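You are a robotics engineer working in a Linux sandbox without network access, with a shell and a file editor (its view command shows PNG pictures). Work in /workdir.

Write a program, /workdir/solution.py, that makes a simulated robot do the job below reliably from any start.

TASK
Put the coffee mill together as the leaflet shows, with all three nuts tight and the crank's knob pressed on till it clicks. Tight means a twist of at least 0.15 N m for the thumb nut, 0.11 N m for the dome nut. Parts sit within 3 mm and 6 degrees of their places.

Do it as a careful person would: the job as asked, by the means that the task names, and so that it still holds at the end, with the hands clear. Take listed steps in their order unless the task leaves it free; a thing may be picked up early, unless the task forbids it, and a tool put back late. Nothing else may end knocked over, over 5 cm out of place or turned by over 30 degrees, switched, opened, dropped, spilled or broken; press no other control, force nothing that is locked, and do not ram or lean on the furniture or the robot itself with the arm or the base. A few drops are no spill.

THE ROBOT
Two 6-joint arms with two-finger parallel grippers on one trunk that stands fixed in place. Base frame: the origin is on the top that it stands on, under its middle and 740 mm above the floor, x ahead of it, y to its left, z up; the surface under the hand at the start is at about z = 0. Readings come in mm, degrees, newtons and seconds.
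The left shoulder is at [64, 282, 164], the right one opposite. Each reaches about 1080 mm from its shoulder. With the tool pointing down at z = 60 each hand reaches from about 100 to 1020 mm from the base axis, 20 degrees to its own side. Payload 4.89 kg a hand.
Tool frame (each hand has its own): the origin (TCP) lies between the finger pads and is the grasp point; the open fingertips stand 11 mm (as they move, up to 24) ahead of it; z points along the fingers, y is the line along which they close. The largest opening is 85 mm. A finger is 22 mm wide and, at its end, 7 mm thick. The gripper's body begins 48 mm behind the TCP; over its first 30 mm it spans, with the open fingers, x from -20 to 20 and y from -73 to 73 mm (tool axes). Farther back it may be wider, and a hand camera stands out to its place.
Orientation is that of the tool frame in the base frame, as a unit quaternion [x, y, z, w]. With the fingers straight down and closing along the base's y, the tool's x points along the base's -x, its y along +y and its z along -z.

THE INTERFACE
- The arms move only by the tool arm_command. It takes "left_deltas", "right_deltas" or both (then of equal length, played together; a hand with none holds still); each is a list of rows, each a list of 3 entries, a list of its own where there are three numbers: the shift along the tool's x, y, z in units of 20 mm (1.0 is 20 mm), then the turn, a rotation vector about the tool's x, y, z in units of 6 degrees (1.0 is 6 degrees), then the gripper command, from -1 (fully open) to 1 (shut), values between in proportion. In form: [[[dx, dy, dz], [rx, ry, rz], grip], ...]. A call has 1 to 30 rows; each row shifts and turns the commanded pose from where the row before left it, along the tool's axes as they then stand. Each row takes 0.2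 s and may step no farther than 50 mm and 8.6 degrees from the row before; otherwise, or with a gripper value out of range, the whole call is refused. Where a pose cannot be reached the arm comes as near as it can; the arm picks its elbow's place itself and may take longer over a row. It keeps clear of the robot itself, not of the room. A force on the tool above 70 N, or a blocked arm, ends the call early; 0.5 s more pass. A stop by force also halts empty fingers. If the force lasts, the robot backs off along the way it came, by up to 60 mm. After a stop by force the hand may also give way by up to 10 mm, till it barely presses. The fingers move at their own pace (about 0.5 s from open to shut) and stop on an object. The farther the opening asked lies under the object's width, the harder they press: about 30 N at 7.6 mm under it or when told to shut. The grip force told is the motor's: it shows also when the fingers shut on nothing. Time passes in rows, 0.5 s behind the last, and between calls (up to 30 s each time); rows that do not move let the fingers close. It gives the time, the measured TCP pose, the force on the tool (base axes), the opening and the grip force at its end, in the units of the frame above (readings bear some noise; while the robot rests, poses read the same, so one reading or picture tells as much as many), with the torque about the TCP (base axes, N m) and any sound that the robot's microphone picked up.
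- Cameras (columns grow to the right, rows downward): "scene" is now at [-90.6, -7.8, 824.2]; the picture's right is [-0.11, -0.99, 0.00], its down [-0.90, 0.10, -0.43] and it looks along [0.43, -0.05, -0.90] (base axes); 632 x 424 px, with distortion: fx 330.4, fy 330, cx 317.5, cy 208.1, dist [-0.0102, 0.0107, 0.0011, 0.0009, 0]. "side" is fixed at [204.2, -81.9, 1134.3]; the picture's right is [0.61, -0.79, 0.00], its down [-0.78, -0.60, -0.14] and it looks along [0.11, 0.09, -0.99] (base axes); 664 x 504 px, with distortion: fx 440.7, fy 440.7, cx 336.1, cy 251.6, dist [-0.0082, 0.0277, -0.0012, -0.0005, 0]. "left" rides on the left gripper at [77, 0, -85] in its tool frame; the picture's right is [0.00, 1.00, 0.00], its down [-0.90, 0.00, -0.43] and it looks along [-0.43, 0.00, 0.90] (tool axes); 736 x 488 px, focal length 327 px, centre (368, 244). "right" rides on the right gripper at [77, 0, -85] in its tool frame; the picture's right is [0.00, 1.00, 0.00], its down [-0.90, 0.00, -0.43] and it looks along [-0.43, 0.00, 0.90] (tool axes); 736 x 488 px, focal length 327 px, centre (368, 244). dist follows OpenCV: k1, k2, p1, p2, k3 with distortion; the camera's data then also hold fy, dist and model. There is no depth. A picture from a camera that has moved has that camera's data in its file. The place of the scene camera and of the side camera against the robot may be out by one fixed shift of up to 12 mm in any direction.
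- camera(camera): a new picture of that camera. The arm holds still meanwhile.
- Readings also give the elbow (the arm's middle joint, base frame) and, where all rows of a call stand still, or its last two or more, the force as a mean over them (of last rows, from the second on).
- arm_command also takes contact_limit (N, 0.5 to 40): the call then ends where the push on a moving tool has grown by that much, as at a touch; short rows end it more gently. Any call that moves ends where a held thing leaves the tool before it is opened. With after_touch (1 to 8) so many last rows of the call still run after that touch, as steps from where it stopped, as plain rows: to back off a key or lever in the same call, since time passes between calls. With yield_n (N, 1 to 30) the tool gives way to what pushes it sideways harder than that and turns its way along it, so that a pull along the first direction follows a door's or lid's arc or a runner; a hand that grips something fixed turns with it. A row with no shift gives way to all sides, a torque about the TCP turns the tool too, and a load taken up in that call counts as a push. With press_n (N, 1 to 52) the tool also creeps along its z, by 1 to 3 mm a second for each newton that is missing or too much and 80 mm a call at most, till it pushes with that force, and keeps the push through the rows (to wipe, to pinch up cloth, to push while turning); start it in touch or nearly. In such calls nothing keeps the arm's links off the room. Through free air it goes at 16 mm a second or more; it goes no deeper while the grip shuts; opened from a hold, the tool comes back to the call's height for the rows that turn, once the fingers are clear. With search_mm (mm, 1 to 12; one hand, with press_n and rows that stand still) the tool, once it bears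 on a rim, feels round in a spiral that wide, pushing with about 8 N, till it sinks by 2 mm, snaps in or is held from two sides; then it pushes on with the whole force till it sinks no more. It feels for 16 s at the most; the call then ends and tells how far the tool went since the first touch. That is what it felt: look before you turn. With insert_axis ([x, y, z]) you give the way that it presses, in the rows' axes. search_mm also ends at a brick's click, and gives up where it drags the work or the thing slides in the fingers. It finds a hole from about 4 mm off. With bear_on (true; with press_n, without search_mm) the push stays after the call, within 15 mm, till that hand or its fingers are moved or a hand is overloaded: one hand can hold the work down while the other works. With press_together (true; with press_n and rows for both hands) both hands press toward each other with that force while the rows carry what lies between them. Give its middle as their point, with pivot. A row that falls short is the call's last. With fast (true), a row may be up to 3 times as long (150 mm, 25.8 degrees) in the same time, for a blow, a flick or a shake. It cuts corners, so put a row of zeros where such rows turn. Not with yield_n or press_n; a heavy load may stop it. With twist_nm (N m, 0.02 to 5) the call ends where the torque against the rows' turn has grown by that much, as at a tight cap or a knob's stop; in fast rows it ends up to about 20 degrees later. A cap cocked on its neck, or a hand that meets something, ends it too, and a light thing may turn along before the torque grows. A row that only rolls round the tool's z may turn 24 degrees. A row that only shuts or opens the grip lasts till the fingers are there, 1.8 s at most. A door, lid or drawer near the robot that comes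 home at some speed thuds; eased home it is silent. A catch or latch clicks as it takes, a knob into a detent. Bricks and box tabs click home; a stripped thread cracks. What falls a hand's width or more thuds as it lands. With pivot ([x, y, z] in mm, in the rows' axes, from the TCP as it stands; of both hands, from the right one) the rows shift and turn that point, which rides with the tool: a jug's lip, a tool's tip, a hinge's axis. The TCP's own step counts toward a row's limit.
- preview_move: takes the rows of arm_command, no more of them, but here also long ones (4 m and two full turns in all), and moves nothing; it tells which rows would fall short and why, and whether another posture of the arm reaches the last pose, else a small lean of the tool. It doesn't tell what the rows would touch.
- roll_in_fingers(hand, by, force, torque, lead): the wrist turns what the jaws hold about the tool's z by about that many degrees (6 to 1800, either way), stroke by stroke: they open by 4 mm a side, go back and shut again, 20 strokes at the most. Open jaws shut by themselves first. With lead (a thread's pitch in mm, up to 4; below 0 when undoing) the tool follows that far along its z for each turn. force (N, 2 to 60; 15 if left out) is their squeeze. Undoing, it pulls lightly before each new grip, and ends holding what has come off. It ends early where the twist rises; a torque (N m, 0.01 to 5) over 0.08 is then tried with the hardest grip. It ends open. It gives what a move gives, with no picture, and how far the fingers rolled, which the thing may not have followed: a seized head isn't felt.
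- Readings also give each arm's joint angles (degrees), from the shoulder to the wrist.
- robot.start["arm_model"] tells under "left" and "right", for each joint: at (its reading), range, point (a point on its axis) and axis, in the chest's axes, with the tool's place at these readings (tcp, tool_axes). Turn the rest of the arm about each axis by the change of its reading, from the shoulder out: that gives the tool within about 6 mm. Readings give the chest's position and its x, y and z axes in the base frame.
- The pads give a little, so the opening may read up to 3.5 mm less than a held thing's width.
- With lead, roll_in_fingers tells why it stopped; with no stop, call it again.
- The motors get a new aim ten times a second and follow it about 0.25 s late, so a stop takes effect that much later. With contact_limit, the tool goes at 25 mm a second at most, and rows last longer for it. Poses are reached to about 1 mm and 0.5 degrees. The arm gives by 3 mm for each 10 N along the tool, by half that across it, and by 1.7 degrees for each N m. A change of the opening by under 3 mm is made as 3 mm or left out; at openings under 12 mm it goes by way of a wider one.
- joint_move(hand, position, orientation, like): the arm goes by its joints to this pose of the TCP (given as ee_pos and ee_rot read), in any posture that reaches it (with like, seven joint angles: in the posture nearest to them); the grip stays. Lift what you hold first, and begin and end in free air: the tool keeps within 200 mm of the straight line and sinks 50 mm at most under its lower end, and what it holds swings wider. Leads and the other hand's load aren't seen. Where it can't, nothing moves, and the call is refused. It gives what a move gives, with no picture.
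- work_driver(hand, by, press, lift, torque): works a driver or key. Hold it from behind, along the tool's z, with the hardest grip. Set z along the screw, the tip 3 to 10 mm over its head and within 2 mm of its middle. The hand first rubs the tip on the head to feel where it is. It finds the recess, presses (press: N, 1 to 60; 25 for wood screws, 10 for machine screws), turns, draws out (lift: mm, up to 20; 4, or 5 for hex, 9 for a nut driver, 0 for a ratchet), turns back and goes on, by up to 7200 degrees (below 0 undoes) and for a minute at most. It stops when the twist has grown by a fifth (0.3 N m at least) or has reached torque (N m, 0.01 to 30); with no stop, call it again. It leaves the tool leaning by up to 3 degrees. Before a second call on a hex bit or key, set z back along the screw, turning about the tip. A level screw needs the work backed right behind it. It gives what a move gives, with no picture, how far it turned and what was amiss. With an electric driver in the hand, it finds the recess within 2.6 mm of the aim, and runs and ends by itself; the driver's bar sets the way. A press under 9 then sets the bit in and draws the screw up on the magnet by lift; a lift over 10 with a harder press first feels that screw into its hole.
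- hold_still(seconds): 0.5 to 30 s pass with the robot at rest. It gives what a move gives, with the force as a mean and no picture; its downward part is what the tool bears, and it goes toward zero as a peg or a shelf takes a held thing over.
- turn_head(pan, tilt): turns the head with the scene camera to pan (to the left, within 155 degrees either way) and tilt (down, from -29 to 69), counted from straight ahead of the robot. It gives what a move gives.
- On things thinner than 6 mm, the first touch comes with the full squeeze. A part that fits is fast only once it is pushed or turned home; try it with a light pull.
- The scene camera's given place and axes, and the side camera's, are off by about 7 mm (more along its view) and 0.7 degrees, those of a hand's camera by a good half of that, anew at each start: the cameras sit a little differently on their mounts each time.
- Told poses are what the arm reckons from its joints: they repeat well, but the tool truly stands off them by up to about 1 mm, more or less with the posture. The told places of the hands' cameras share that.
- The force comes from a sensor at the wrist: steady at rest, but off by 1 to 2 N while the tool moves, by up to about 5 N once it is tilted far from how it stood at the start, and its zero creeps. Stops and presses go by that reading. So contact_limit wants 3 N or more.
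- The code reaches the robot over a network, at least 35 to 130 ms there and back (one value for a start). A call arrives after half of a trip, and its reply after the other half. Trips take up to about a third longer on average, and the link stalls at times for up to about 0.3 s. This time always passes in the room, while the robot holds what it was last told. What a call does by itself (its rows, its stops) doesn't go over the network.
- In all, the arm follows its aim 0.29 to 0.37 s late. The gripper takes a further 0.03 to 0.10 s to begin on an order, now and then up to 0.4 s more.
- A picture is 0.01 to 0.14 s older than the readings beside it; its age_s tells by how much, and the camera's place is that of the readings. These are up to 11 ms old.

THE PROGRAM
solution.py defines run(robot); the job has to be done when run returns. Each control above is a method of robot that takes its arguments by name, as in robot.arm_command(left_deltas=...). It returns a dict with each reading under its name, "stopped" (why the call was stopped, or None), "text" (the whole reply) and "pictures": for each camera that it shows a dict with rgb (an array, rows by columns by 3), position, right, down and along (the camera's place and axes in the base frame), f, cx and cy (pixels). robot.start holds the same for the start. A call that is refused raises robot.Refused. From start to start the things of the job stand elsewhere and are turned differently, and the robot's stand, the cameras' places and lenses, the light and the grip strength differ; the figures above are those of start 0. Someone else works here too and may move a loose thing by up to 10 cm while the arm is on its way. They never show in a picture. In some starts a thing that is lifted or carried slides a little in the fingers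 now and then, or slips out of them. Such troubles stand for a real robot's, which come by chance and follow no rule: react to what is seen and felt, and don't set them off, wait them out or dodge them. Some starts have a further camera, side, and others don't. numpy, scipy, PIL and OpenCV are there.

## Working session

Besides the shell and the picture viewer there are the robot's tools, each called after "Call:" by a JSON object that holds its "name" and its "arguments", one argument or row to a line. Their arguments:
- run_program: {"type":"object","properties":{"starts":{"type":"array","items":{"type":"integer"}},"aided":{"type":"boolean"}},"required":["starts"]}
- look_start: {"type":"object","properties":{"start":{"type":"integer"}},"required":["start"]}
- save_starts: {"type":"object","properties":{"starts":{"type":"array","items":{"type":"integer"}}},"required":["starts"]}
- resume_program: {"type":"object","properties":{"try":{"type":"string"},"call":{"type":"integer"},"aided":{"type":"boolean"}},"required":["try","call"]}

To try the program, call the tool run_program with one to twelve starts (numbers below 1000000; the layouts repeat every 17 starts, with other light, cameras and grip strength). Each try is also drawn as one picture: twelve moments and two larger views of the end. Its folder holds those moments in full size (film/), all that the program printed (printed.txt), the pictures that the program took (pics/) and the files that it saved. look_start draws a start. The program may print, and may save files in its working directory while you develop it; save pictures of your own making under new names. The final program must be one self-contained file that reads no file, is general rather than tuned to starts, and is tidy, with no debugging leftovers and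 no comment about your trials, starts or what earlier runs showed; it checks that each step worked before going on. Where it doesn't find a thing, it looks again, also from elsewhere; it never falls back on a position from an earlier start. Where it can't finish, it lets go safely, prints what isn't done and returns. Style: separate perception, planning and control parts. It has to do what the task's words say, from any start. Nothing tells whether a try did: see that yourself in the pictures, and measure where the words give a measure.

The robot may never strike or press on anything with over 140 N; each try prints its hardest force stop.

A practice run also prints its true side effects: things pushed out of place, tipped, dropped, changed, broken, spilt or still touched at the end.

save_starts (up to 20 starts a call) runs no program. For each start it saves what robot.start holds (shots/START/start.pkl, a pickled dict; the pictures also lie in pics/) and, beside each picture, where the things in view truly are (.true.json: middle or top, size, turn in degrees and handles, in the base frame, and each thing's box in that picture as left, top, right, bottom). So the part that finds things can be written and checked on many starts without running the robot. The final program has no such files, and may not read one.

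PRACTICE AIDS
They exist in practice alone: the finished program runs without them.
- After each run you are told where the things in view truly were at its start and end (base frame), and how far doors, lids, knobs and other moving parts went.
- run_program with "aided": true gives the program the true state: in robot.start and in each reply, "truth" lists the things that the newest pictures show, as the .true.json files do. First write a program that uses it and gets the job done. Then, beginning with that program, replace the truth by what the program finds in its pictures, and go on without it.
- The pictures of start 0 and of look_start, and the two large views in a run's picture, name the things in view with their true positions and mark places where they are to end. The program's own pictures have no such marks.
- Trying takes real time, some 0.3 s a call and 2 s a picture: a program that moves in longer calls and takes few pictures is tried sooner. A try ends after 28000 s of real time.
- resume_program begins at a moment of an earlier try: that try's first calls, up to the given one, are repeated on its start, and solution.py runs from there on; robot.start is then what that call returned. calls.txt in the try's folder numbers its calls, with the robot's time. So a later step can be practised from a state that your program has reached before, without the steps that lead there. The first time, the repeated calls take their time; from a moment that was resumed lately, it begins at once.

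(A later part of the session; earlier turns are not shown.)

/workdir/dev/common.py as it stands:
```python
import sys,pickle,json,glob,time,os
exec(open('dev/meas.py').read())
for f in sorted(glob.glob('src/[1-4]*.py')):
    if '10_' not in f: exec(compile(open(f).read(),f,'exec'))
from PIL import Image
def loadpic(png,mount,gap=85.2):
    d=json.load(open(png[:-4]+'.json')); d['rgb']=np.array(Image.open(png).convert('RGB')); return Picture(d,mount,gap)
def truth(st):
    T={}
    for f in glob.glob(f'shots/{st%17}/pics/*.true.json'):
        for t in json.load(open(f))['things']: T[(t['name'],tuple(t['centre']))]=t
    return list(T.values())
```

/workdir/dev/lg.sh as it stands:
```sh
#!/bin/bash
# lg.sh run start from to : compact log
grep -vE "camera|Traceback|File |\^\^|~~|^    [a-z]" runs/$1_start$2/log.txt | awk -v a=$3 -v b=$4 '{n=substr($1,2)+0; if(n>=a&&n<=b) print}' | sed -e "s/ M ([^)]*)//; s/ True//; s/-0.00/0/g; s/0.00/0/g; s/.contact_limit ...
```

```bash
cd /workdir; cat src/35_search.py; dev/lg.sh 024 52 249 313 170; ls runs/024_start52/pics | tail -50 | tr '\n' ' '
```

```text
TALL = 280.0


class Overview:
    """Pictures laid over one another on level planes over a rectangle of the table."""
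    RIM = 48

    def __init__(self, pictures, low, high):
        self.pictures, self.chart, self.layers = pictures, Chart(2.0, low, high), {}
        self.wide = Chart(2.0, np.subtract(low, 2 * self.RIM), np.add(high, 2 * self.RIM + 2))

    def layer(self, height):
        """The two channels of the mean edge field at this height."""
        if height not in self.layers:
            masks = [picture.laid(picture.clear, self.wide, height)[..., None] > 0.99 for picture in self.pictures]
            field = sum(edge_field(picture.laid(picture.tones, self.wide, height), 0.06) * mask
                        for picture, mask in zip(self.pictures, masks))
            self.layers[height] = cv2.split(cv2.GaussianBlur(np.float32(field / (sum(masks) + 0.7)), (0, 0), 0.7))
        return self.layers[height]

    def response(self, points, tangents):
        """For each cell, how well the pictures' edges run along these edges if they are put there."""
        total, (rows, columns) = np.zeros(self.chart.shape, np.float32), self.chart.shape
        weights = doubled(unit(tangents[:, :2]) * [1, -1]) / len(points)
        for (i, j), z, pair in zip(np.round(points[:, :2] / 2).astype(int) + self.RIM, points[:, 2], weights):
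            for plane, weight in zip(self.layer(5 * round(z / 5)), pair):
                cv2.scaleAdd(plane[i:i + rows, j:j + columns], weight, total, total)
        return total

    def likely_places(self, kind, rest):
        """Where the part's view from above fits, best first, as a level frame at its middle and its pose."""
        rest = kind.lying(rest)
        points, tangents = kind.solid.edges(apply(inverse(rest), (0, 0, 5000)))
        few = np.random.default_rng(0).permutation(len(points))[:90]
        points, tangents = apply(rest, points[few]), tangents[few] @ rest[:3, :3].T
        step = min(20.0, 230 / np.linalg.norm(points[:, :2], axis=1).max())
        yaws = np.arange(0, kind.period or 360, step) if kind.shows_turn(rest) else np.zeros(1)
        peaks = []
        for sector in np.array_split(yaws, min(len(yaws), 6)):
            responses = np.array([self.response(apply(turn("z", yaw), points), apply(turn("z", yaw), tangents))
                                  for yaw in sector])
            best = responses.max(axis=0)
            tops = (best == cv2.dilate(best, np.ones((11, 11), np.uint8))) & (best > 0.1)
            peaks += zip(-best[tops], *self.chart.places[tops].T, sector[responses[:, tops].argmax(axis=0)])
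        return ((flat_pose(*peak[1:]), flat_pose(*peak[1:]) @ rest) for peak in sorted(peaks))

    def find(self, kind, known, likely_rest, fitted=(), misses=()):
        """The pose of a part of this kind, with the things `fitted` to it, clear of the `known` ones; else None.

        Places far from the known things count less, since the parts of one kit lie together, and so do the
        `misses`, where it was not to be had before.
        """
        others = [(thing.kind.solid, thing.pose) for thing in known]
        taken = np.zeros(self.chart.shape, np.uint8)
        for solid, pose in others:
            cells = np.transpose(self.chart.cells(apply(pose, solid.skin[::7]))[::-1])
            cv2.fillConvexPoly(taken, cv2.convexHull(cells.astype(np.int32)), 1)
        best = (0.0, None)
        for rest in sorted(kind.rests, key=lambda rest: rest is not likely_rest):
            clear = (place for place in self.likely_places(kind, rest)
                     if taken[self.chart.cells(apply(place[1], kind.solid.skin[::50]))].mean() < 0.15)
            alike = (place for place in itertools.islice(clear, 80)
                     if miscolour(kind, place[1], self.pictures, others) < 0.25)
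            for count, (frame, pose) in enumerate(alike):
                if count >= (30 if best[0] < (0.6 if rest is likely_rest else 0.4) else 6):
                    break
                score, pose = self.weigh(kind, frame, pose, fitted, others)
                if score > 0.2 and kind.period == 360 and not fitted:
                    turned = end_for_end(kind, pose, self.pictures, others)
                    score, pose = max((score, pose), self.weigh(kind, turned.frame, turned.pose, (), others),
                                      key=lambda option: option[0])
                if others:
                    middle = np.mean([place[:2, 3] for _, place in others], axis=0)
                    score -= max(0.0, np.linalg.norm(pose[:2, 3] - middle) - 540) / 300
                doubt = sum(np.linalg.norm(pose[:2, 3] - miss) < 20 for miss in misses)
                rank = (score + 0.08 * (rest is likely_rest)) * 0.8 ** doubt
                if score > 0.33 and rank > best[0]:
                    best = (rank, pose)
        return best[1]

    def weigh(self, kind, frame, pose, fitted, others):
        """Fits a part into the pictures near this pose; returns how well edges and colour agree, and the pose."""
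        members = [(kind.solid, pose)] + [(solid, pose @ local) for solid, local in fitted]
        turns, reach = kind.shows_turn(pose), max(3, kind.solid.radius // 8)
        span = np.arange(-reach, reach + 0.1, 1.0)
        match = Match(members, frame, self.pictures, others).scan(span, span, 0, 0, 0, (-6, -2, 2, 6) if turns else 0)
        match.refine((2, 2, 0.1, 0, 0, 2 * turns)).rate()
        fit = (match.share > 0.5) * min(match.support, match.merit)
        return fit - miscolour(kind, match.pose, self.pictures, others), match.pose


def end_for_end(kind, pose, pictures, others):
    """The best match for a part that lies about here, but the other way round."""
    frame, span = flat_pose(*apply(pose, kind.solid.middle)[:2], tool_yaw(pose)), np.arange(-24, 24.1, 1.2)
    match = Match([(kind.solid, frame @ turn("z", 180) @ inverse(frame) @ pose)], frame, pictures, others)
    return match.scan(span, span, 0, 0, 0, 0).refine((2, 2, 0.1, 0, 0, 2)).rate()


def likeliest_lie(kind, place, pictures, others):
    """Tries all ways in which a part can lie near a place; returns the match that explains most of the close-ups."""
    matches, span = [], np.arange(-10, 10.1, 1.0)
    for rest in map(kind.lying, kind.rests):
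        turns = kind.shows_turn(rest)
        for yaw in np.arange(0, kind.period or 360, 15) if turns else [0]:
            frame = flat_pose(*place, yaw)
            match = Match([(kind.solid, frame @ rest)], frame, pictures, others)
            matches.append(match.scan(span, span, 0, 0, 0, 0).refine((2, 2, 0.1, 0, 0, 5 * turns)).rate())
    return max(matches, key=lambda match: (match.support - 0.25) * match.extent)


def miscolour(kind, pose, pictures, others):
    """How little the colour at this pose, taken against the table round it, is that of the kind: 0 to about 1."""
    skin = apply(pose, kind.solid.skin[::len(kind.solid.skin) // 100])
    middle, angles = skin.mean(axis=0), np.linspace(0, 2 * np.pi, 40)
    radius = np.linalg.norm((skin - middle)[:, :2], axis=1).max() + 14
    ring = middle * [1, 1, 0] + radius * np.c_[np.cos(angles), np.sin(angles), 0 * angles]
    points, body = np.vstack([0.85 * skin + 0.15 * middle, ring]), np.arange(len(skin) + len(ring)) < len(skin)
    differences = []
    for picture in pictures:
        pixels, eye = picture.pixels(points), picture.pose[:3, 3]
        seen = sample(picture.clear, pixels[None])[0] > 0.99
        seen[seen] = ~hidden(points[seen], eye, others)
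        seen[seen & ~body] = ~hidden(points[seen & ~body], eye, [(kind.solid, pose)])
        if seen[body].mean() > 0.5 and seen[~body].mean() > 0.2:
            tones = sample(picture.tones, pixels[None])[0]
            differences.append(np.median(tones[seen & body], axis=0) - np.median(tones[seen & ~body], axis=0))
    if not differences:
        return 1.0
    red, green, blue = np.median(differences, axis=0)
    misses = np.abs(np.subtract((green, red - green, blue - green), kind.tint)) / (0.3, 0.08, 0.07)
    return 0.12 * np.linalg.norm(np.maximum(misses / (1.6 if kind.shiny else 1.0) - 0.7, 0))


def bare_share(pictures, things, chart):
    """For each cell the share of its views that show the table's own colour, and how many views it has."""
    middle = Chart(8.0, (100, -450), (450, 450))
    chromas = [np.log(rgb[..., ::2] / rgb[..., 1:2]) for rgb in
               (cv2.GaussianBlur(picture.rgb.astype(np.float32), (0, 0), 1.2) + 3 for picture in pictures)]
    samples = [p.laid(chroma, middle, 0)[p.laid(p.clear, middle, 0) > 0.99] for p, chroma in zip(pictures, chromas)]
    bare, counted, views = np.zeros((3, *chart.shape), np.float32)
    for picture, chroma in zip(pictures, chromas):
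        table = np.median(np.vstack([part for p, part in zip(pictures, samples) if p.mount is picture.mount]), axis=0)
        uncovered = picture.clear.copy()
        for thing in things:
            pixels = np.clip(picture.pixels(apply(thing.pose, thing.kind.solid.skin[::7])), -3000, 3000)
            cv2.fillConvexPoly(uncovered, cv2.convexHull(pixels.astype(np.int32)), 0)
        valid = picture.laid(cv2.erode(uncovered, np.ones((11, 11), np.uint8)), chart, 0) > 0.99
        alike, glaring = np.abs(chroma - table) < (0.11, 0.14), picture.rgb[..., 0] > 245
        bare += valid * picture.laid(np.float32(alike[..., 1] & (alike[..., 0] | glaring)), chart, 0)
        counted += valid
        views += picture.laid(picture.clear, chart, 0) > 0.99
    return np.where(counted > 0, bare / np.maximum(counted, 1), 1.0), views


def obstacle_heights(pictures, things, chart):
    """How high, cell by cell, whatever is not one of the `things` may reach.

    Broad things ahead are taken for leaflets, whose fronts lean back; the rest to be low near the parts, else tall.
    """
    def square(size):
        return np.ones((int(size / chart.cell) | 1,) * 2, np.uint8)

    share, views = bare_share(pictures, things, chart)
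    x, y = np.moveaxis(chart.places, -1, 0)
    covered = cv2.morphologyEx(np.uint8((share < 0.4) | (views == 0) & (x > 250)), cv2.MORPH_OPEN, square(12))
    cores = cv2.morphologyEx(cv2.morphologyEx(covered, cv2.MORPH_CLOSE, square(20)), cv2.MORPH_OPEN, square(90))
    broad = (cores | covered & cv2.dilate(cores, square(60))) & (x > 250)
    front = ndimage.minimum_filter1d(np.where(broad, x, np.inf).min(axis=0), len(square(60)))
    leaflets = np.clip(4 + 2.7 * (x - front), 0, TALL) * (broad.cumsum(axis=0) > 0)
    sides = [thing.pose[1, 3] for thing in things]
    near_parts = (y > min(sides) - 150) & (y < max(sides) + 150)
    return np.maximum(leaflets, cv2.dilate(covered * (broad == 0), square(9)) * np.where(near_parts, 55, TALL))


def lintel_contrast(picture, case_pose):
    """How much the colour changes across the line where the top of the case's opening should be."""
    across, heights = np.meshgrid(np.arange(-40, 41, 2.0), np.arange(49, 63.1, 1.0))
    pixels = picture.pixels(apply(case_pose, np.dstack([across, np.full(across.shape, -58.0), heights])))
    tones = sample(picture.tones, pixels)
    return float(np.median(np.linalg.norm(tones[5:] - tones[:-5], axis=2), axis=1).max())
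[249 626s] l 9  pos (484.5 -20.1 229.9) F (-0.8 0.5 -0.6) gap 85.2
[251 629s] l 9  pos (374.6 40.1 230.2) F (-0.3 0.5 -1.0) gap 85.2
[252 629s]     spot case change (0.45 0.05 -0.03 0 0 0.18) at (336.4 -72.6 -0.8) sup 0.74/1.00
[252 629s]     FIND dome nut (424 -9 -0) yaw 0 up 1.0 (0.65) next 0.25 54
[253 636s] l 11  pos (424.4 -8.9 75.0) F (-0.3 0.1 0.4) gap 85.2
[255 639s] l 9  pos (424.4 -8.9 75.0) F (-0.3 0.0 0.6) gap 85.2
[257 644s] l 11  pos (336.6 -71.9 250.2) F (0.1 0.1 0.1) gap 85.2
[258 644s]     spot case change (-0.74 -0.19 -0.37 0 0 0.25) at (335.6 -72.8 -1.2) sup 0.79/1.00
[258 644s] TAKE dome nut left cost 4.5 lean 70 touch 9.5 yaw -166>-120 from (423 -9 13) to (351 43 13) cpu 165
[259 648s] l 11  pos (431.3 -5.8 75.5) F (0.0 -1.3 1.0) gap 43.2
[260 648s]     spot dome nut change (0.64 -0.53 0 0 0 -6.40) at (423.6 -9.3 12.6) sup 0.53/1.00
[261 651s] l 9 {cl: 8.0} pos (432.5 -7.5 34.9) F (-0.1 -1.0 1.3) gap 43.2
[262 652s] l 1  pos (432.8 -7.6 35.3) F (0.0 -0.9 1.2) gap 22.4
[263 652s]     gauge_gripped dome nut None change (0 0 0 0 0 0) at (422.2 -9.2 12.7) sup 0.29/0.68
[264 656s] l 16  pos (354.3 51.9 60.8) F (-0.6 -0.8 0.4) gap 22.4
[265 656s]     gauge_carried dome nut 0.0 change (0.01 -0.03 0.01 0 0 0) at (348.6 43.6 38.6) sup 0.70/1.00 0.82/1.00 0.78/1.00
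[266 659s] l 7 {cl: 4.0} pos (356.3 51.1 35.1) F (-1.0 -1.1 2.2) gap 22.4 | ROW 7 : touch
[267 660s] l 1  pos (356.3 51.2 35.1) F (-0.9 -1.3 1.2) gap 44.0
[268 661s] l 1  pos (355.6 51.3 75.4) F (-0.5 -0.8 0.4) gap 44.0
[269 663s] l 7  pos (355.3 52.3 75.4) F (-0.2 -0.1 0.1) gap 85.2
[271 670s] l 30  pos (354.8 51.9 109.6) F (0.0 0.1 0.3) gap 85.2
[272 671s] l 2  pos (354.8 51.9 110.0) F (-0.1 0.0 0.1) gap 85.2
[273 671s] CHECKPOINT aside
[273 671s] CHECKPOINT crank
[273 671s] TROUBLE the crank lies where no hand can get at it
[273 671s] RECOVER
[274 678s] l 14  pos (48.9 151.6 230.0) F (-0.2 -1.8 0.8) gap 85.2
[276 681s] l 10  pos (158.5 211.7 230.0) F (0.6 -1.5 0.9) gap 85.2
[278 686s] l 22  pos (48.7 271.8 230.3) F (0.7 0.9 -0.7) gap 85.2
[279 686s]     spot ring burr change (-0.95 -0.15 -0.04 0 0 0) at (149.7 50.2 -0.1) sup 0.88/0.99
[279 686s]     spot bridge change (-0.96 0.14 -0.04 0 0 0.26) at (251.4 116.5 -0.0) sup 0.84/1.00
[279 686s]     FIND crank (99 212 -0) yaw -52 up 1.0 (0.69) next 0.08 22
[280 692s] l 11  pos (122.8 178.9 75.0) F (-0.2 -0.2 0.0) gap 85.2
[282 698s] l 22  pos (123.1 179.0 74.7) F (-0.2 -0.6 0.1) gap 85.2
[284 706s] l 15  pos (335.5 -71.8 249.9) F (0.1 0.5 0.2) gap 85.2
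[285 706s]     spot case change (0.26 0.59 0.35 0 0 -0.29) at (335.9 -72.2 -0.9) sup 0.73/0.99
[285 706s] SHOVE crank (99 211 -0) ('(117 142 30)', '(181 253 30)', 30)
[286 710s] l 14  pos (116.7 142.7 100.4) F (1.9 -0.9 1.0) gap 0.0
[287 710s]     spot crank change (-0.20 0.23 -0.01 0 0 -6.50) at (98.6 211.2 -0.1) sup 0.82/0.60
[288 714s] l 15 {cl: 6.0} pos (117.8 141.9 29.7) F (0.8 -0.3 1.4) gap 0.0
[289 720s] l 26 {cl: 8.0} pos (181.8 252.2 29.6) F (0.8 -1.0 0.9) gap 0.0
[290 722s] l 3  pos (181.4 252.1 99.6) F (1.2 -0.6 0.4) gap 0.0
[290 722s] TROUBLE the crank lies where no hand can get at it
[290 722s] RECOVER
[291 726s] l 11  pos (48.2 151.0 229.8) F (1.1 -0.6 0.7) gap 85.2
[293 728s] l 9  pos (157.8 210.7 230.1) F (0.8 -0.9 0.6) gap 85.2
[295 733s] l 18  pos (48.3 270.6 229.9) F (1.1 0.6 -0.4) gap 85.2
[296 733s]     spot ring burr change (0.07 0.71 -0.02 0 0 0) at (149.7 50.9 -0.1) sup 0.75/1.00
[296 733s]     spot bridge change (0.19 0.06 0.07 0 0 -0.24) at (251.6 116.6 0.0) sup 0.85/1.00
[296 733s]     FIND crank (152 289 -0) yaw -35 up 1.0 (0.73) next 0.10 16
[297 743s] l 30  pos (190.5 237.0 69.0) F (1.2 0.1 0.1) gap 85.2
[298 744s] l 4  pos (190.4 237.0 69.1) F (1.0 0.6 0.3) gap 85.2
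[300 747s] l 9  pos (199.5 241.3 68.9) F (1.2 -0.1 0.6) gap 85.2
[302 755s] l 16  pos (336.6 -72.5 250.2) F (-0.4 0.1 0.0) gap 85.2
[303 755s]     spot case change (-0.05 0.10 0.04 0 0 0.07) at (335.9 -72.1 -0.8) sup 0.76/1.00
[303 755s] TAKE crank left cost 4.4 lean 12 touch 4.9 yaw 150>120 from (148 282 -0) to (335 184 0) cpu 188
[304 763s] l 18  pos (202.1 249.8 70.7) F (0.7 -0.1 0.2) gap 32.4
[305 763s]     spot crank change (4.40 6.34 -0.07 0 0 -5.39) at (151.9 288.6 -0.1) sup 0.87/1.00
[306 766s] l 10 {cl: 8.0} pos (204.9 251.9 26.7) F (0.8 -0.1 0.4) gap 32.4
[307 767s] l 1  pos (204.8 251.9 26.8) F (0.4 0.2 0.9) gap 14.0
[308 767s]     gauge_gripped crank None change (0.98 0.33 -0.21 -0.05 0 -0.23) at (151.7 288.2 0.2) sup 0.77/0.79
[309 770s] l 11  pos (367.0 129.2 51.8) F (0.7 0.7 -0.1) gap 14.0
[310 770s]     gauge_carried crank 0.0 change (0 0.02 -0.03 0 -0.04 -0.02) at (334.3 183.8 24.9) sup 0.80/0.92 0.80/0.92 0.80/0.92
[311 772s] l 7 {cl: 4.0} pos (367.8 129.1 27.0) F (0.8 0.0 0.4) gap 14.0 | ROW 7 : touch
[312 774s] l 1  pos (367.8 129.2 27.0) F (0.5 -0.2 0.6) gap 33.2
[312 774s] CHECKPOINT aside
[313 779s] l 22  pos (421.7 459.4 380.6) F (0.2 -0.1 -0.2) gap 33.2
289_left.json 289_left.png 292_left.json 292_left.png 294_left.json 294_left.png 296_left.json 296_left.png 298_left.json 298_left.png 301_left.json 301_left.png 303_left.json 303_left.png 308_left.json 308_left.png 312_left.json 312_left.png 314_left.json 314_left.png 316_left.json 316_left.png 318_left.json 318_left.png 320_left.json 320_left.png 322_left.json 322_left.png 325_left.json 325_left.png 327_left.json 327_left.png 332_left.json 332_left.png 334_left.json 334_left.png 336_left.json 336_left.png 340_left.json 340_left.png 342_left.json 342_left.png 344_left.json 344_left.png 346_left.json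 346_left.png 349_left.json 349_left.png 351_left.json 351_left.png 
```

```bash
cd /workdir; cat src/30_vision.py src/20_parts.py
```

```text
# =============================================================================
# Perception
# =============================================================================


def sample(image, pixels):
    """Bilinear look-up at an array (rows, columns, 2) of pixel places; zero outside the image."""
    pixels = np.asarray(pixels, np.float32)
    return cv2.remap(image, pixels[..., 0], pixels[..., 1], cv2.INTER_LINEAR)


def edge_field(tones, floor):
    """Two channels: cosine and sine of twice the edge normal's angle, fading out where contrast is under `floor`."""
    across, down = (cv2.Sobel(tones, -1, *order, ksize=3) / 8 for order in ((1, 0), (0, 1)))
    xx, yy, xy = (across ** 2).sum(-1), (down ** 2).sum(-1), (across * down).sum(-1)
    return np.dstack([xx - yy, 2 * xy]) / (xx + yy + floor ** 2)[..., None]


def doubled(normals):
    return np.stack([normals[..., 0] ** 2 - normals[..., 1] ** 2, 2 * normals[..., 0] * normals[..., 1]], -1)


class Mount:
    """How far a hand camera sits off its told place: a shift and a turn in its own axes."""
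    SPREAD = np.array([4.0, 4.0, 5.0, 0.3, 0.3, 0.3])

    def __init__(self):
        self.error = np.zeros(6)


class Picture:
    """A hand camera's picture, with where the hand stood; `limbs` are the parts of the robot that it may show."""

    def __init__(self, data, mount, gap, limbs=None):
        self.rgb, self.mount, self.gap, self.limbs = np.asarray(data["rgb"], np.uint8), mount, gap, limbs
        self.focal, self.centre = data["f"], np.array([data["cx"], data["cy"]]) - 0.5
        told = shift(*data["position"])
        told[:3, :3] = Rotation.from_matrix(np.transpose([data["right"], data["down"], data["along"]])).as_matrix()
        self.tool = told @ inverse(Gripper.CAMERA)
        self.size = np.array(self.rgb.shape[1::-1])
        self.fingers = [Block(block.low - 0.6, block.high + 0.6) for block in Gripper.fingers(gap)]

    @property
    def pose(self):
        return self.tool @ Gripper.CAMERA @ twist(self.mount.error)

    def tones(self):
        """Smoothed logarithmic colours, so that an edge counts alike in light and in shade."""
        return np.log(cv2.GaussianBlur(self.rgb.astype(np.float32), (0, 0), 0.8) + 30)

    def field(self):
        return edge_field(self.tones, 0.022)

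    def clear(self):
        """1 where the picture is not covered by the robot."""
        mask = np.ones(self.rgb.shape[:2], np.uint8)
        if self.limbs:
            coarse = np.moveaxis(np.mgrid[2:self.size[0]:4, 2:self.size[1]:4], 0, -1).transpose(1, 0, 2)
            rays = np.dstack([coarse - self.centre, np.full(coarse.shape[:2], self.focal)])
            mask -= cv2.resize(self.limbs.hides(apply(self.pose, rays), self.pose[:3, 3]).astype(np.uint8), self.size)
        to_camera = inverse(Gripper.CAMERA @ twist(self.mount.error))
        for block in self.fingers:
            corners = self.project(apply(to_camera, list(itertools.product(*zip(block.low, block.high)))))
            cv2.fillConvexPoly(mask, cv2.convexHull(np.round(corners).astype(np.int32)), 0)
        mask[[0, -1]], mask[:, [0, -1]] = 0, 0
        return cv2.erode(mask, np.ones((7, 7), np.uint8)).astype(np.float32)

    def project(self, points):
        """Pixels of points given in the camera's frame."""
        return points[..., :2] / np.maximum(points[..., 2:], 1.0) * self.focal + self.centre

    def pixels(self, points):
        return self.project(apply(inverse(self.pose), points))

    def laid(self, image, chart, height):
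        """An image of this picture's size, as it falls on a level plane over the chart."""
        plane = inverse(self.pose)[:3] @ shift(*chart.corner, height) @ np.diag([chart.cell] * 3 + [1])[:, [1, 0, 3]]
        lens = np.array([[self.focal, 0, self.centre[0]], [0, self.focal, self.centre[1]], [0, 0, 1]])
        flags = cv2.INTER_LINEAR | cv2.WARP_INVERSE_MAP
        return cv2.warpPerspective(image, lens @ plane, chart.shape[::-1], flags=flags)

    def normals(self, points, tangents):
        along = unit(self.project(points + 0.2 * tangents) - self.project(points))
        return np.stack([-along[..., 1], along[..., 0]], -1)

    def nearest_edges(self, pixels, normals, reach):
        """For each pixel, the offset along its normal to the likeliest edge, and that edge's weight."""
        offsets = np.arange(-reach - 1, reach + 1.01, 0.5)
        line = pixels[:, None] + offsets[:, None] * normals[:, None]
        profile = sum(sample(self.tones, line + k * normals[:, None, ::-1] * [1, -1]) for k in (-1.2, 0, 1.2)) / 3
        slope = np.linalg.norm(profile[:, 2:] - profile[:, :-2], axis=2)
        peaks = (slope[:, 1:-1] >= slope[:, 2:]) & (slope[:, 1:-1] >= slope[:, :-2])
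        merit = peaks * np.sqrt(slope[:, 1:-1]) * np.exp(-(offsets[2:-2] / reach) ** 2)
        rows, best = np.arange(len(pixels)), merit.argmax(axis=1)
        before, top, after = (slope[rows, best + k] for k in range(3))
        fine = np.clip(0.5 * (before - after) / np.minimum(before - 2 * top + after, -1e-6), -1, 1)
        inside = np.all((line[:, [0, -1]] > 2) & (line[:, [0, -1]] < self.size - 3), axis=(1, 2))
        return offsets[best + 2] + 0.5 * fine, inside * (merit.max(axis=1) > 0) * top ** 2 / (top ** 2 + 0.04 ** 2)


def hidden(points, eye, others):
    """Which of the points lie behind one of the `others`, given as (solid, pose) pairs, as seen from `eye`."""
    behind = np.zeros(len(points), bool)
    for solid, pose in others:
        if not behind.all():
            back = inverse(pose)
            behind[~behind] = solid.hides(apply(back, points[~behind]), apply(back, eye))
    return behind


class Sighting:
    """The edges of a solid that a picture should show, less those behind the fingers or behind `others`."""

    def __init__(self, picture, solid, pose, others=(), fingers=True):
        self.picture = picture
        camera = picture.pose
        points, tangents = solid.edges(apply(inverse(pose), camera[:3, 3]))
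        world = apply(pose, points)
        ahead = apply(inverse(camera), world)
        seen = (ahead[:, 2] > 30) & np.all(np.abs(picture.project(ahead) - picture.centre) < picture.size / 2 - 4, 1)
        limbs = [(picture.limbs, np.eye(4))] if picture.limbs else []
        hand = [(block, picture.tool) for block in picture.fingers] * fingers
        seen[seen] = ~hidden(world[seen], camera[:3, 3], hand + limbs + list(others))
        self.points, self.tangents, self.share = points[seen], tangents[seen], seen.mean() if len(seen) else 0.0

    def lay(self, in_camera):
        """Pixels and normals of the edges, for the solid's pose in the camera's frame."""
        points = apply(in_camera, self.points)
        return self.picture.project(points), self.picture.normals(points, self.tangents @ in_camera[:3, :3].T)

    def directions(self, in_camera):
        """The edge field that the picture has along the solid's edges, and the one that it should have."""
        pixels, normals = self.lay(in_camera)
        return np.array([sample(self.picture.field, pixels[None])[0], doubled(normals)])


class Imprint:
    """The edges of a solid just where a picture shows them, so that small moves can be told in later pictures."""

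    def __init__(self, picture, solid, pose):
        sighting, in_camera = Sighting(picture, solid, pose), inverse(picture.pose) @ pose
        self.samples = sighting.points, sighting.tangents
        if len(sighting.points):
            pixels, normals = sighting.lay(in_camera)
            offsets, weights = picture.nearest_edges(pixels, normals, 2)
            depths = apply(in_camera, sighting.points)[:, 2]
            points = sighting.points + (offsets * depths / picture.focal)[:, None] * normals @ in_camera[:2, :3]
            self.samples = points[weights > 0.35], sighting.tangents[weights > 0.35]

    def edges(self, eye):
        return self.samples


def adjust(terms, values, spread, reaches, centre=0.0):
    """Fits `values` so that model edges lie on picture edges.

    Each term is a sighting and a function from the values to the solid's pose in that camera's frame.
    `spread` is how far each value is expected to lie from `centre`; `reaches` are search widths in pixels.
    """
    values, firmness = np.array(values, float), 1 / np.asarray(spread, float) ** 2
    terms = [term for term in terms if len(term[0].points)]
    for reach in reaches if terms else ():
        slopes, misses, weights = [], [], []
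        for sighting, place in terms:
            pixels, normals = sighting.lay(place(values))
            miss, weight = sighting.picture.nearest_edges(pixels, normals, reach)
            moved = [sighting.picture.project(apply(place(values + step), sighting.points))
                     for step in 0.01 * np.eye(len(values))]
            slopes.append(((np.array(moved) - pixels) * normals).sum(-1).T / 0.01)
            misses.append(miss)
            weights.append(weight)
        slopes, misses, weights = np.vstack(slopes), np.concatenate(misses), np.concatenate(weights)
        step = np.zeros(len(values))
        for tolerance in (0.6, 0.4, 0.3, 0.2, 0.2):
            trust = 2 * weights / (1 + ((slopes @ step - misses) / (tolerance * reach)) ** 2)
            step = np.linalg.solve(slopes.T @ (trust[:, None] * slopes) + np.diag(firmness),
                                   slopes.T @ (trust * misses) - firmness * (values - centre))
        values += step
    return values


class Match:
    """Fits solids that keep their places to one another into pictures.

    `members` are (solid, pose) pairs; they move with `frame`, along and about whose axes each `spread` counts.
    """

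    def __init__(self, members, frame, pictures, others=()):
        self.members = [(solid, inverse(frame) @ pose) for solid, pose in members]
        self.start, self.values, self.pictures, self.others = frame, np.zeros(6), pictures, list(others)

    @property
    def frame(self):
        return self.start @ twist(self.values)

    @property
    def pose(self):
        """Where the first member now is."""
        return self.frame @ self.members[0][1]

    def terms(self):
        placed = [(solid, self.frame @ local) for solid, local in self.members]
        terms = [(Sighting(picture, *placed[k], self.others + placed[:k] + placed[k + 1:]),
                  lambda v, front=inverse(picture.pose) @ self.start, local=local: front @ twist(v) @ local)
                 for picture in self.pictures for k, (_, local) in enumerate(self.members)]
        return [term for term in terms if len(term[0].points)]

    def scan(self, *ranges, blur=1.5):
        """Jumps to the best of all combinations of the six ranges of values."""
        steps = np.array(list(itertools.product(*[np.atleast_1d(values) for values in ranges])), float)
        shifts, turns = steps[:, :3], steps[:, 3:]
        scores = np.zeros(len(steps))
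        for sighting, place in self.terms():
            picture, few = sighting.picture, slice(None, None, 1 + len(sighting.points) // 200)
            field, front = cv2.GaussianBlur(picture.field, (0, 0), blur), inverse(picture.pose) @ self.start
            for spin in np.unique(turns, axis=0):
                rows, in_camera = np.all(turns == spin, axis=1), place(self.values + np.r_[0, 0, 0, spin])
                points = apply(in_camera, sighting.points[few]) + (shifts[rows] @ front[:3, :3].T)[:, None]
                weights = doubled(sighting.lay(in_camera)[1][few]) * (few.step or 1)
                scores[rows] += (sample(field, picture.project(points)) * weights).sum(axis=(1, 2))
        best = steps[np.argmax(scores - 1e-6 * np.abs(steps).sum(axis=1))]
        self.start, self.values = self.start @ twist(self.values + best), np.zeros(6)
        return self

    def refine(self, spread, reaches=(4, 3, 2, 1.5)):
        for stage in (reaches[:2], reaches[2:]):
            self.values = adjust(self.terms(), self.values, np.maximum(spread, 1e-3), stage)
        return self

    def rate(self):
        """Sets how well the pictures bear the fit out, from near 0 by chance to 1, and how much they show of it.

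        `support` counts all edges alike; `merit` leaves out what a straight edge or shadow would give as well.
        """
        terms = self.terms()
        views = [sighting.directions(place(self.values)) for sighting, place in terms]
        varying = [view - view.mean(axis=1, keepdims=True) for view in views]
        self.support, self.merit = (sum((seen * due).sum() for seen, due in pairs)
                                    / max(sum((due * due).sum() for _, due in pairs), 1) for pairs in (views, varying))
        self.share = max([sighting.share for sighting, _ in terms], default=0.0)
        self.extent = sum(view.shape[1] for view in views)
        return self


def square_angle(shaft_pose, pictures, others):
    """How far the square on the shaft is turned about the shaft's axis."""
    angles, span = np.arange(-45, 45, 3.0), np.arange(-1.5, 1.6, 0.3)
    supports = np.zeros(len(angles))
    for picture in pictures:
        matches = [Match([(SQUARE, shaft_pose @ turn("z", angle))], shaft_pose, [picture], others) for angle in angles]
        supports += [match.scan(span, span, 0, 0, 0, 0, blur=0.5).rate().support for match in matches]
    return angles[np.argmax(ndimage.gaussian_filter1d(supports, 1.5, mode="wrap"))]


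def pad_terms(pictures):
    return [(Sighting(picture, Pads(picture.gap), picture.tool, fingers=False),
             lambda v: inverse(Gripper.CAMERA @ twist(v[:6]))) for picture in pictures]


def calibrate_on_fingers(pictures):
    """Sets the mount of the camera that took these pictures, all with the hand wide open."""
    first = pictures[0]
    field = cv2.GaussianBlur(np.mean([edge_field(p.tones, 0.05) for p in pictures], axis=0), (0, 0), 1.2)
    points, tangents = (part[::3] for part in Pads(first.gap).samples)
    back = inverse(Gripper.CAMERA)
    points, tangents = apply(back, points), tangents @ back[:3, :3].T
    weights = doubled(first.normals(points, tangents))
    across = np.array(list(itertools.product(np.arange(-13, 13.1, 0.6), repeat=2)))
    best = (-np.inf, None)
    for depth in np.arange(-15, 15.1, 1.5):
        shifts = np.c_[across, np.full(len(across), depth)]
        scores = (sample(field, first.project(points - shifts[:, None])) * weights).sum(-1).mean(-1)
        best = max(best, (scores.max(), tuple(shifts[scores.argmax()])))
    first.mount.error = adjust(pad_terms(pictures), np.r_[best[1], 0, 0, 0], Mount.SPREAD / len(pictures) ** 0.5,
                               (4, 3, 2, 1.5, 1.5))
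    for picture in pictures:
        picture.__dict__.pop("clear", None)


def calibrate_on_solid(pictures, solid, pose, others):
    """Improves the camera's mount from pictures of a solid taken at several turns of the wrist; returns its pose."""
    mount = pictures[0].mount
    values = np.r_[mount.error, np.zeros(6)]
    for reaches in ((5, 3), (2, 1.5, 1.5)):
        terms = [(Sighting(picture, solid, pose @ twist(values[6:]), others),
                  lambda v, told=picture.tool @ Gripper.CAMERA: inverse(told @ twist(v[:6])) @ pose @ twist(v[6:]))
                 for picture in pictures]
        values = adjust(terms + pad_terms(pictures), values, np.r_[Mount.SPREAD, 5, 5, 2, 0.1, 0.1, 3], reaches)
        mount.error = values[:6]
    return pose @ twist(values[6:])


# =============================================================================
# The mill's parts
# =============================================================================


class Pinch:
    """A place where the pads can take a part.

    They close across `width` there and touch along a band that rises by `height` from `point`.
    `spin` turns the closing line about the part's axis, `slant` tips it.
    """

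    def __init__(self, point, width, height, spin=0.0, slant=0.0, slack=18.0, cost=0.0):
        self.frame = tool_pose(point, spin) @ turn("x", slant)
        self.width, self.height, self.opening, self.cost = width, height, min(width + slack, 85.0), cost

    def turned(self):
        """The same pinch with the hand the other way round."""
        other = copy.copy(self)
        other.frame = self.frame @ turn("z", 180)
        return other


class Grasp:
    """A pinch taken with the tool leaning; the fingertips' middle lies `aside` and `ahead` of the band's foot."""

    def __init__(self, pinch, lean=0.0, aside=0.0, ahead=0.0):
        self.width, self.opening = pinch.width, pinch.opening
        self.tool = pinch.frame @ turn("y", -lean) @ shift(aside, 0, ahead - Gripper.tip(pinch.width))
        band = apply(inverse(self.tool) @ pinch.frame, np.linspace([0, 0, 0], [0, 0, -pinch.height], 30))
        held = (np.abs(band[:, 0]) < 9) & (band[:, 2] < Gripper.tip(pinch.width) + 0.01)
        self.touch = pinch.height * held.mean()
        self.middle = band[held].mean(axis=0) if held.any() else None
        self.cost = pinch.cost + abs(lean) / 30 + abs(aside) / 20 + 8 / (self.touch + 0.01) + abs(ahead) / 50
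        self.corners = apply(self.tool, [(x, 0, Gripper.tip(pinch.width)) for x in (-11, 11)])

    def suits(self, pose):
        """Whether the tool points down, and the fingertips keep off the table, with the part in this pose."""
        return pose[2, :3] @ self.tool[:3, 2] < -0.5 and apply(pose, self.corners)[:, 2].min() > 1.0


class Kind:
    """A sort of part: its shape, how it can lie on the table and where it can be taken.

    `period` is the turn about its axis after which it looks the same, 0 if it is round.
    `rests` are its poses on the table other than upright, as (height of its origin, tilt about the axis `tips`).
    `tint` is its colour against the table's: logarithms of the ratios of lightness, redness and blueness.
    A `shiny` part takes on the colours round it; a `wobbly` one is more likely to lie on its side than to stand.
    """

    def __init__(self, name, tint, solid, period, pinches, rests=(), tips="y", shiny=False, wobbly=False):
        self.name, self.tint, self.solid, self.period, self.pinches = name, tint, solid, period, pinches
        self.rests = [np.eye(4)] + [shift(z=height) @ turn(tips, tilt) for height, tilt in rests]
        self.shiny, self.usual_rest = shiny, self.rests[wobbly]
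        self.spins = [turn("z", angle) for angle in np.arange(0, 360, period or 15)]

    def shows_turn(self, pose):
        """Whether it looks different when it is turned on the table as it lies in this pose."""
        return bool(self.period) or abs(pose[2, 2]) < 0.95

    def spins_in(self, pose):
        """The turns about its axis that leave it as it lies, with the pinches level."""
        return self.spins if abs(pose[2, 2]) > 0.95 else self.spins[::12]

    def rests_toward(self, pose):
        """The rests between upright and the one it has in `pose`, upright first."""
        up = slice(0 if self.period else 2, 3)
        steps = int(np.argmin([np.linalg.norm(rest[2, up] - pose[2, up]) for rest in self.rests]))
        return self.rests[:steps + 1] + self.rests[:1] * (steps == 0)

    def leaves_room(self, grasp):
        """Whether the open hand touches the part nowhere."""
        palm = Gripper.fingers(grasp.opening)[-1]
        return (self.solid.distance(apply(grasp.tool, Gripper.skin(round(grasp.opening)))).min() >= 0
                and palm.distance(apply(inverse(grasp.tool), self.solid.skin[::3])).min() > 3)

    def lying(self, rest):
        """The pose `rest`, shifted so that the part's middle is over the origin."""
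        return shift(*-apply(rest, self.solid.middle)[:2]) @ rest

    def grasps(self):
        """All grasps that hold it well enough to move it about, best first."""
        pinches = self.pinches + [pinch.turned() for pinch in self.pinches if self.period]
        leans = [0, 12, 24, 34, 45, 56] + [70, 90, 110, 128, 135, 156, 180] * (len(self.rests) > 1)
        grasps = set()
        for pinch, lean in itertools.product(pinches, leans + [-lean for lean in leans if lean % 180]):
            choice = [Grasp(pinch, lean, aside, ahead) for aside in ((0, -5, 5, -8, 8) if lean else (0,))
                      for ahead in ((13, 9, 6.5, 4, 2.5, 0, -2, -4, -6) if lean else (0,))]
            choice = sorted((grasp for grasp in choice if grasp.touch > 3), key=lambda grasp: grasp.cost)
            clear = functools.cache(self.leaves_room)
            for rests in itertools.combinations_with_replacement(self.rests, 2):
                fitting = (g for g in choice if all(any(g.suits(r @ s) for s in self.spins[::12]) for r in rests))
                grasps.update(itertools.islice(filter(clear, fitting), 2))
        return sorted(grasps, key=lambda grasp: (grasp.cost, *grasp.tool.ravel()))


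def bored(profile, bore, spacing=1.0, smooth=()):
    """A turned part with a straight bore right through it."""
    return Solid([Turned(profile, smooth=smooth)], [Turned([(0, bore), (profile[-1][0], bore)])], spacing=spacing)


def endwise(length, radius):
    """The pinches from end to end of a turned part that lies on its side; its ends are flat within `radius`."""
    pinch = Pinch((radius, 0, length / 2), length, 2 * radius, 90, 90, cost=2)
    return [pinch, pinch.turned()]


CASE = Kind("case", (-0.5, 0.07, 0.12), Solid(
    [Block((-66, -66, 75.5), (66, 66, 86.5)), Block((-65.2, -65.2, 0), (65.2, 65.2, 15)),
     Block((-58, -58, 15), (58, 58, 75.5))]
    + [Turned([(86.5, 5.5), (130, 5.5), (130, 3), (147, 3), (148, 2)], x, smooth=(3,)) for x in (-55, 55)],
    [Turned([(40, 20), (79.5, 20), (79.5, 27.7), (86.5, 27.7)]), Block((-48, -58, 15), (48, 50, 56))],
    [Turned([(61, 12), (63, 12), (63, 2.9), (68, 2.9), (70, 1)])]),
    360, [Pinch((0, side * 41.3, 72.5), 49.3, 14, slack=16) for side in (-1, 1)])

DRAWER = Kind("drawer", (-0.45, 0.02, 0.0), Solid(
    [Block((-51.4, -45, 0), (51.4, -40, 44.5)), Block((-46.7, -40, 0), (46.7, 64.3, 39)),
     Turned([(0, 3.5), (10.8, 3.5), (10.8, 8.7), (20, 8.7)], pose=shift(0, -45, 23.5) @ turn("x", 90))],
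    [Block((-42, -36.2, 4), (42, 55, 39))]),
    360, [Pinch((side * 44.35, y, 16), 4.7, 23, 90, slack=20) for y in (-12, 15, 36) for side in (-1, 1)])

SHAFT = Kind("burr shaft", (-0.3, -0.04, 0.05), Solid(
    [Turned([(0, 17.1), (1, 17.1), (27.6, 8.1), (27.6, 6), (96, 6)]),
     Turned([(96, 3), (115, 3), (116.5, 2)], smooth=(1,))], spacing=1.5),
    0, [Pinch((0, 0, 72), 12, 24, slack=22), Pinch((0, 0, 36), 12, 24, slack=22)], [(17.1, 97.0)], shiny=True)

SQUARE = Solid([Block((-3.8, -3.8, 96), (3.8, 3.8, 106.5))], spacing=0.6)

RING = Kind("ring burr", (-0.55, -0.11, 0.19), Solid(
    [Turned([(0, 27.1), (19.5, 27.1)])], [Turned([(0, 12), (6, 12), (19.5, 22.1)])], spacing=1.5),
    0, [Pinch((0, 0, 3), 54.2, 16.5)], [(27.1, 90), (19.5, 180)])

HOPPER = Kind("hopper", (-0.7, 0.31, -0.11), Solid(
    [Turned([(0, 28.6), (8, 28.6), (22.6, 41.6), (39.5, 46.6)], smooth=(2,))],
    [Turned([(0, 26), (8, 26), (22.6, 39), (39.5, 44.1)], smooth=(2,))], spacing=2),
    0, [Pinch((0, side * 40.4, 25), 3.9, 15, slant=side * 16.5) for side in (1, -1)] + [Pinch((0, 0, 0), 57.2, 8)],
    [(24.8, 60), (34.8, 75), (39.5, 180)])

BRIDGE = Kind("bridge", (-0.7, -0.14, 0.23), Solid(
    [Block((-66.7, -11.8, 0), (66.7, 11.8, 9))],
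    [Turned([(0, radius), (9, radius)], x) for x, radius in ((0, 6.5), (-55, 3.8), (55, 3.8))], spacing=1.5),
    180, [Pinch((x, 0, 1.5), 23.6, 7.5) for x in (0, 25, -25)])

THUMB_NUT = Kind("thumb nut", (-0.1, 0.0, -0.33), bored([(0, 7), (4, 7), (4, 11.6), (14, 11.15)], 3.3),
                 0, [Pinch((0, 0, 3), 23.4, 11), *endwise(14, 7)], [(11.6, 90), (14, 180)])

BUSH = Kind("bush", (0.22, -0.13, 0.18), bored([(0, 12), (9, 12)], 6.4),
            0, [Pinch((0, 0, 1.5), 24, 7.5)], [(8.5, 45), (12, 90)])

WHEEL = Kind("setting wheel", (-0.6, 0.55, 0.15), bored([(0, 20.6), (8, 20.6)], 6.4, 1.5),
             0, [Pinch((0, 0, 1.5), 41, 6.5)], [(20.6, 90)], shiny=True)

CRANK = Kind("crank", (-0.64, -0.12, 0.21), Solid(
    [Turned([(0, 12), (12, 12)]), Block((0, -6.4, 1.2), (85, 6.4, 8.5)),
     Turned([(0, 10), (10, 10), (10, 4), (24.5, 4), (26, 2.5)], 85, smooth=(3,))],
    [Block((-4.15, -4.15, 0), (4.15, 4.15, 12))], spacing=1.2),
    360, [Pinch((x, 0, 1.5), 12.8, 7, slack=20) for x in (27, 42, 58)]
    + [Pinch((85, 0, 11.5), 8, 13, spin, cost=2) for spin in (0, 45, 90, 135)], [(12, 90), (12, -90)], "x")

DOME_NUT = Kind("dome nut", (-0.3, -0.03, 0.1), Solid(
    [Turned([(0, 12.6), (11, 12.6), (14.4, 11.4), (17.4, 8.7), (19.3, 4.7), (20, 0)], smooth=(1, 2, 3, 4))],
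    [Turned([(0, 4.3), (1, 3.3), (10, 3.3)])], spacing=1),
    0, [Pinch((0, 0, 1.5), 25.5, 9.5), *endwise(20, 4)],
    [(12.6, 88), (15.2, 106), (19, 141), (20, 180)], shiny=True)

KNOB = Kind("knob", (-0.15, 0.04, -0.09), Solid(
    [Turned([(0, 11.4), (17.2, 11.4), (22.8, 15.5), (31.6, 15.8), (38.5, 12.8), (40.7, 7), (42, 0)], smooth=(2, 3, 5))],
    [Turned([(0, 5.3), (18, 5.3)])], spacing=1.2),
    0, [Pinch((0, 0, 18), 31.6, 15), *endwise(42, 9)], [(11.2, 79.5), (42, 180)], wobbly=True)

KINDS = [CASE, DRAWER, HOPPER, RING, BRIDGE, CRANK, WHEEL, BUSH, THUMB_NUT, THUMB_NUT, SHAFT, KNOB, DOME_NUT]


class Thing:
    """One part and where it is: its pose is `local` in the frame of its `holder` (a hand, another part or none)."""

    def __init__(self, kind, pose):
        self.kind, self.holder, self.local = kind, None, pose
        self.astray, self.misses, self.slides = False, [], 0

    @property
    def pose(self):
        return self.local if self.holder is None else self.holder.pose @ self.local

    def hand_to(self, holder, pose=None):
        pose = self.pose if pose is None else pose
        self.holder, self.local = holder, pose if holder is None else inverse(holder.pose) @ pose

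    def lose(self):
        """Notes that it is somewhere on the table round its last place, and has to be found again."""
        if self.holder is None:
            self.misses.append(self.pose[:2, 3])
        self.hand_to(None, raised(self.pose, -apply(self.pose, self.kind.solid.skin)[:, 2].min()))
        self.astray = True

    @property
    def footing(self):
        """The level frame on the table under it."""
        return flat_pose(*self.pose[:2, 3], tool_yaw(self.pose))

    @property
    def upright(self):
        return self.pose[2, 2] > 0.95
```

```bash
cd /workdir; ls runs/024_start52/pics/*.png | wc -l; grep -n "camera" runs/024_start52/calls.txt | sed -n 60,100p | cut -c1-120; cat dev/ev.py | head -60; cat dev/exp7.py | head -80
```

```text
120
161:161 433.2 s camera
164:164 443.4 s camera
167:167 447.6 s camera
169:169 450.1 s camera
174:174 457.0 s camera
176:176 462.4 s camera
180:180 472.6 s camera
186:186 482.9 s camera
188:188 485.8 s camera
190:190 488.6 s camera
192:192 494.2 s camera
194:194 499.8 s camera
196:196 505.5 s camera
198:198 509.8 s camera
201:201 513.5 s camera
203:203 519.0 s camera
208:208 527.0 s camera
210:210 529.8 s camera
212:212 532.7 s camera
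214:214 541.5 s camera
216:216 547.1 s camera
218:218 552.5 s camera
221:221 563.2 s camera
226:226 578.0 s camera
228:228 581.9 s camera
232:232 588.1 s camera
235:235 600.2 s camera
237:237 603.1 s camera
239:239 608.9 s camera
241:241 613.2 s camera
248:248 623.6 s camera
250:250 626.5 s camera
252:252 629.4 s camera
254:254 635.9 s camera
256:256 638.9 s camera
258:258 644.4 s camera
260:260 648.5 s camera
263:263 652.2 s camera
265:265 656.4 s camera
270:270 663.1 s camera
273:273 671.4 s camera
# ev.py run start call[:kinds] ... -> v/e.png ; overlays of the program's belief after each look
exec(open('dev/common.py').read())
K={k.name:k for k in KINDS}
class Near(dict):
    def __missing__(s,k): return s[min(s,key=lambda c:abs(c-k))]
def load_events(run,st):
    D=f'runs/{run}_start{st}'; ev=pickle.load(open(D+'/events.pkl','rb'))
    files=sorted(f for f in glob.glob(D+'/pics/*.png') if not os.path.basename(f).startswith('000') and ('left' in f or 'right' in f))
    files=files[-len(ev):]
    for e,f in zip(ev,files): e['file']=f
    return Near({e['call']:e for e in ev})
def picture(e):
    m=Mount(); m.error=e['mount']; return loadpic(e['file'],m,e['gap'])
def placed(e,which='after'):
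    st=e[which]; p=picture(e); tools=dict(zip(HANDS,e['tools'])); tools[e['hand']]=p.tool
    cs=[(h,l) for n,h,l in st if n=='case']; case=None if not cs else cs[0][1] if cs[0][0] is None else tools[cs[0][0]]@cs[0][1]
    tools['case']=case; tools.update({'crank':case@l for n,h,l in st if n=='crank' and h=='case'})
    return [(K[n],l if h is None else tools[h]@l,h) for n,h,l in st]
def draw(p,items,scale=2,crop=None,color=(0,255,0),every=2):
    im=cv2.resize(p.rgb,None,fx=scale,fy=scale,interpolation=cv2.INTER_CUBIC)[...,::-1].copy()
    for k,(S,P) in enumerate(items):
        s=Sighting(p,S,P,items[:k]+items[k+1:])
        if len(s.points):
            for u in ((p.pixels(apply(P,s.points))+0.5)*scale-0.5)[::every]: cv2.circle(im,(int(round(u[0])),int(round(u[1]))),1,color,-1)
    if crop: x,y,w,h=[int(c*scale) for c in crop]; im=im[y:y+h,x:x+w]
    return im
if __name__=='__main__':
    ims=[]; crop=eval(os.environ.get('CROP','None')); W,H=(736,488) if crop is None else (int(crop[2]*600/crop[3]),600) if len(sys.argv)<5 else (int(crop[2]*450/crop[3]),450)
    for a in sys.argv[1:]:
        run,st,c=a.split(':')[:3]; e=load_events(run,st)[int(c)]; p=picture(e)
        im=draw(p,[] if a.endswith(':n') else [(k.solid,P) for k,P,h in placed(e,'before' if a.endswith(':b') else 'after')],3 if crop else 2,crop)
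        cv2.putText(im,a,(10,40),0,1.2,(0,255,255),2); ims.append(im)
    sheet(ims,min(len(ims),int(os.environ.get('COLS',2))),W,H,'v/e.png')
_Assembly=Assembly
class Assembly(_Assembly):
    ONLY=None
    def __init__(s,robot): super().__init__(robot if isinstance(robot,Spy) else Spy(robot)); Dev.shop=s
    def steps(s):
        def wrapped(name,f):
            def g():
                try: f()
                except StepFailed as e: log('TROUBLE',e); raise
                except Exception: log(traceback.format_exc()); raise
                flush(); checkpoint(s,name.split()[-1 if 'nut' not in name else 2]+('2' if 'check' in name or 'turn' in name else ''))
            return name,g
        return [wrapped(*p) for p in (s.ONLY(s) if s.ONLY else super().steps())]
    def recover(s):
        log('RECOVER')
        try: super().recover()
        except StepFailed as e: log('TROUBLE in recovery',e); raise
        except Exception: log(traceback.format_exc()); raise
    def let_go(s): super().let_go(); flush(); print('t',Dev.t,'calls',Dev.calls,'cpu',round(time.process_time()-Dev.cpu))
_find=Overview.find; _weigh=Overview.weigh
def find(o,kind,*a):
    Dev.w=[]; r=_find(o,kind,*a)
    mine=[w for w,p in Dev.w if p is r]; rest=[w for w,p in Dev.w if r is None or np.linalg.norm(apply(p,kind.solid.middle)-apply(r,kind.solid.middle))>25]
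    log('    FIND',kind.name,None if r is None else fmt(r[:3,3],0)+f' yaw {tool_yaw(r):.0f} up {r[2,2]:.1f}',fmt(mine,2),'next %.2f'%max(rest+[0]),len(Dev.w)); return r
def weigh(o,*a): r=_weigh(o,*a); Dev.w.append(r); return r
Overview.find=find; Overview.weigh=weigh
_lc=lintel_contrast
def lintel_contrast(p,pose): r=_lc(p,pose); log('    LINTEL yaw %.0f'%yaw_of(pose),'%.3f'%r); return r
```

```bash
cd /workdir; cat dev/common.py | head -30; CROP="(248,130,240,240)" COLS=4 python3 dev/ev.py 024:52:180:n 024:52:198:n 024:52:203:n 024:52:214:n 024:52:235:n 024:52:237:n 024:52:254:n 024:52:256:n
```

```text
import sys,pickle,json,glob,time,os
exec(open('dev/meas.py').read())
for f in sorted(glob.glob('src/[1-4]*.py')):
    if '10_' not in f: exec(compile(open(f).read(),f,'exec'))
from PIL import Image
def loadpic(png,mount,gap=85.2):
    d=json.load(open(png[:-4]+'.json')); d['rgb']=np.array(Image.open(png).convert('RGB')); return Picture(d,mount,gap)
def truth(st):
    T={}
    for f in glob.glob(f'shots/{st%17}/pics/*.true.json'):
        for t in json.load(open(f))['things']: T[(t['name'],tuple(t['centre']))]=t
    return list(T.values())
```

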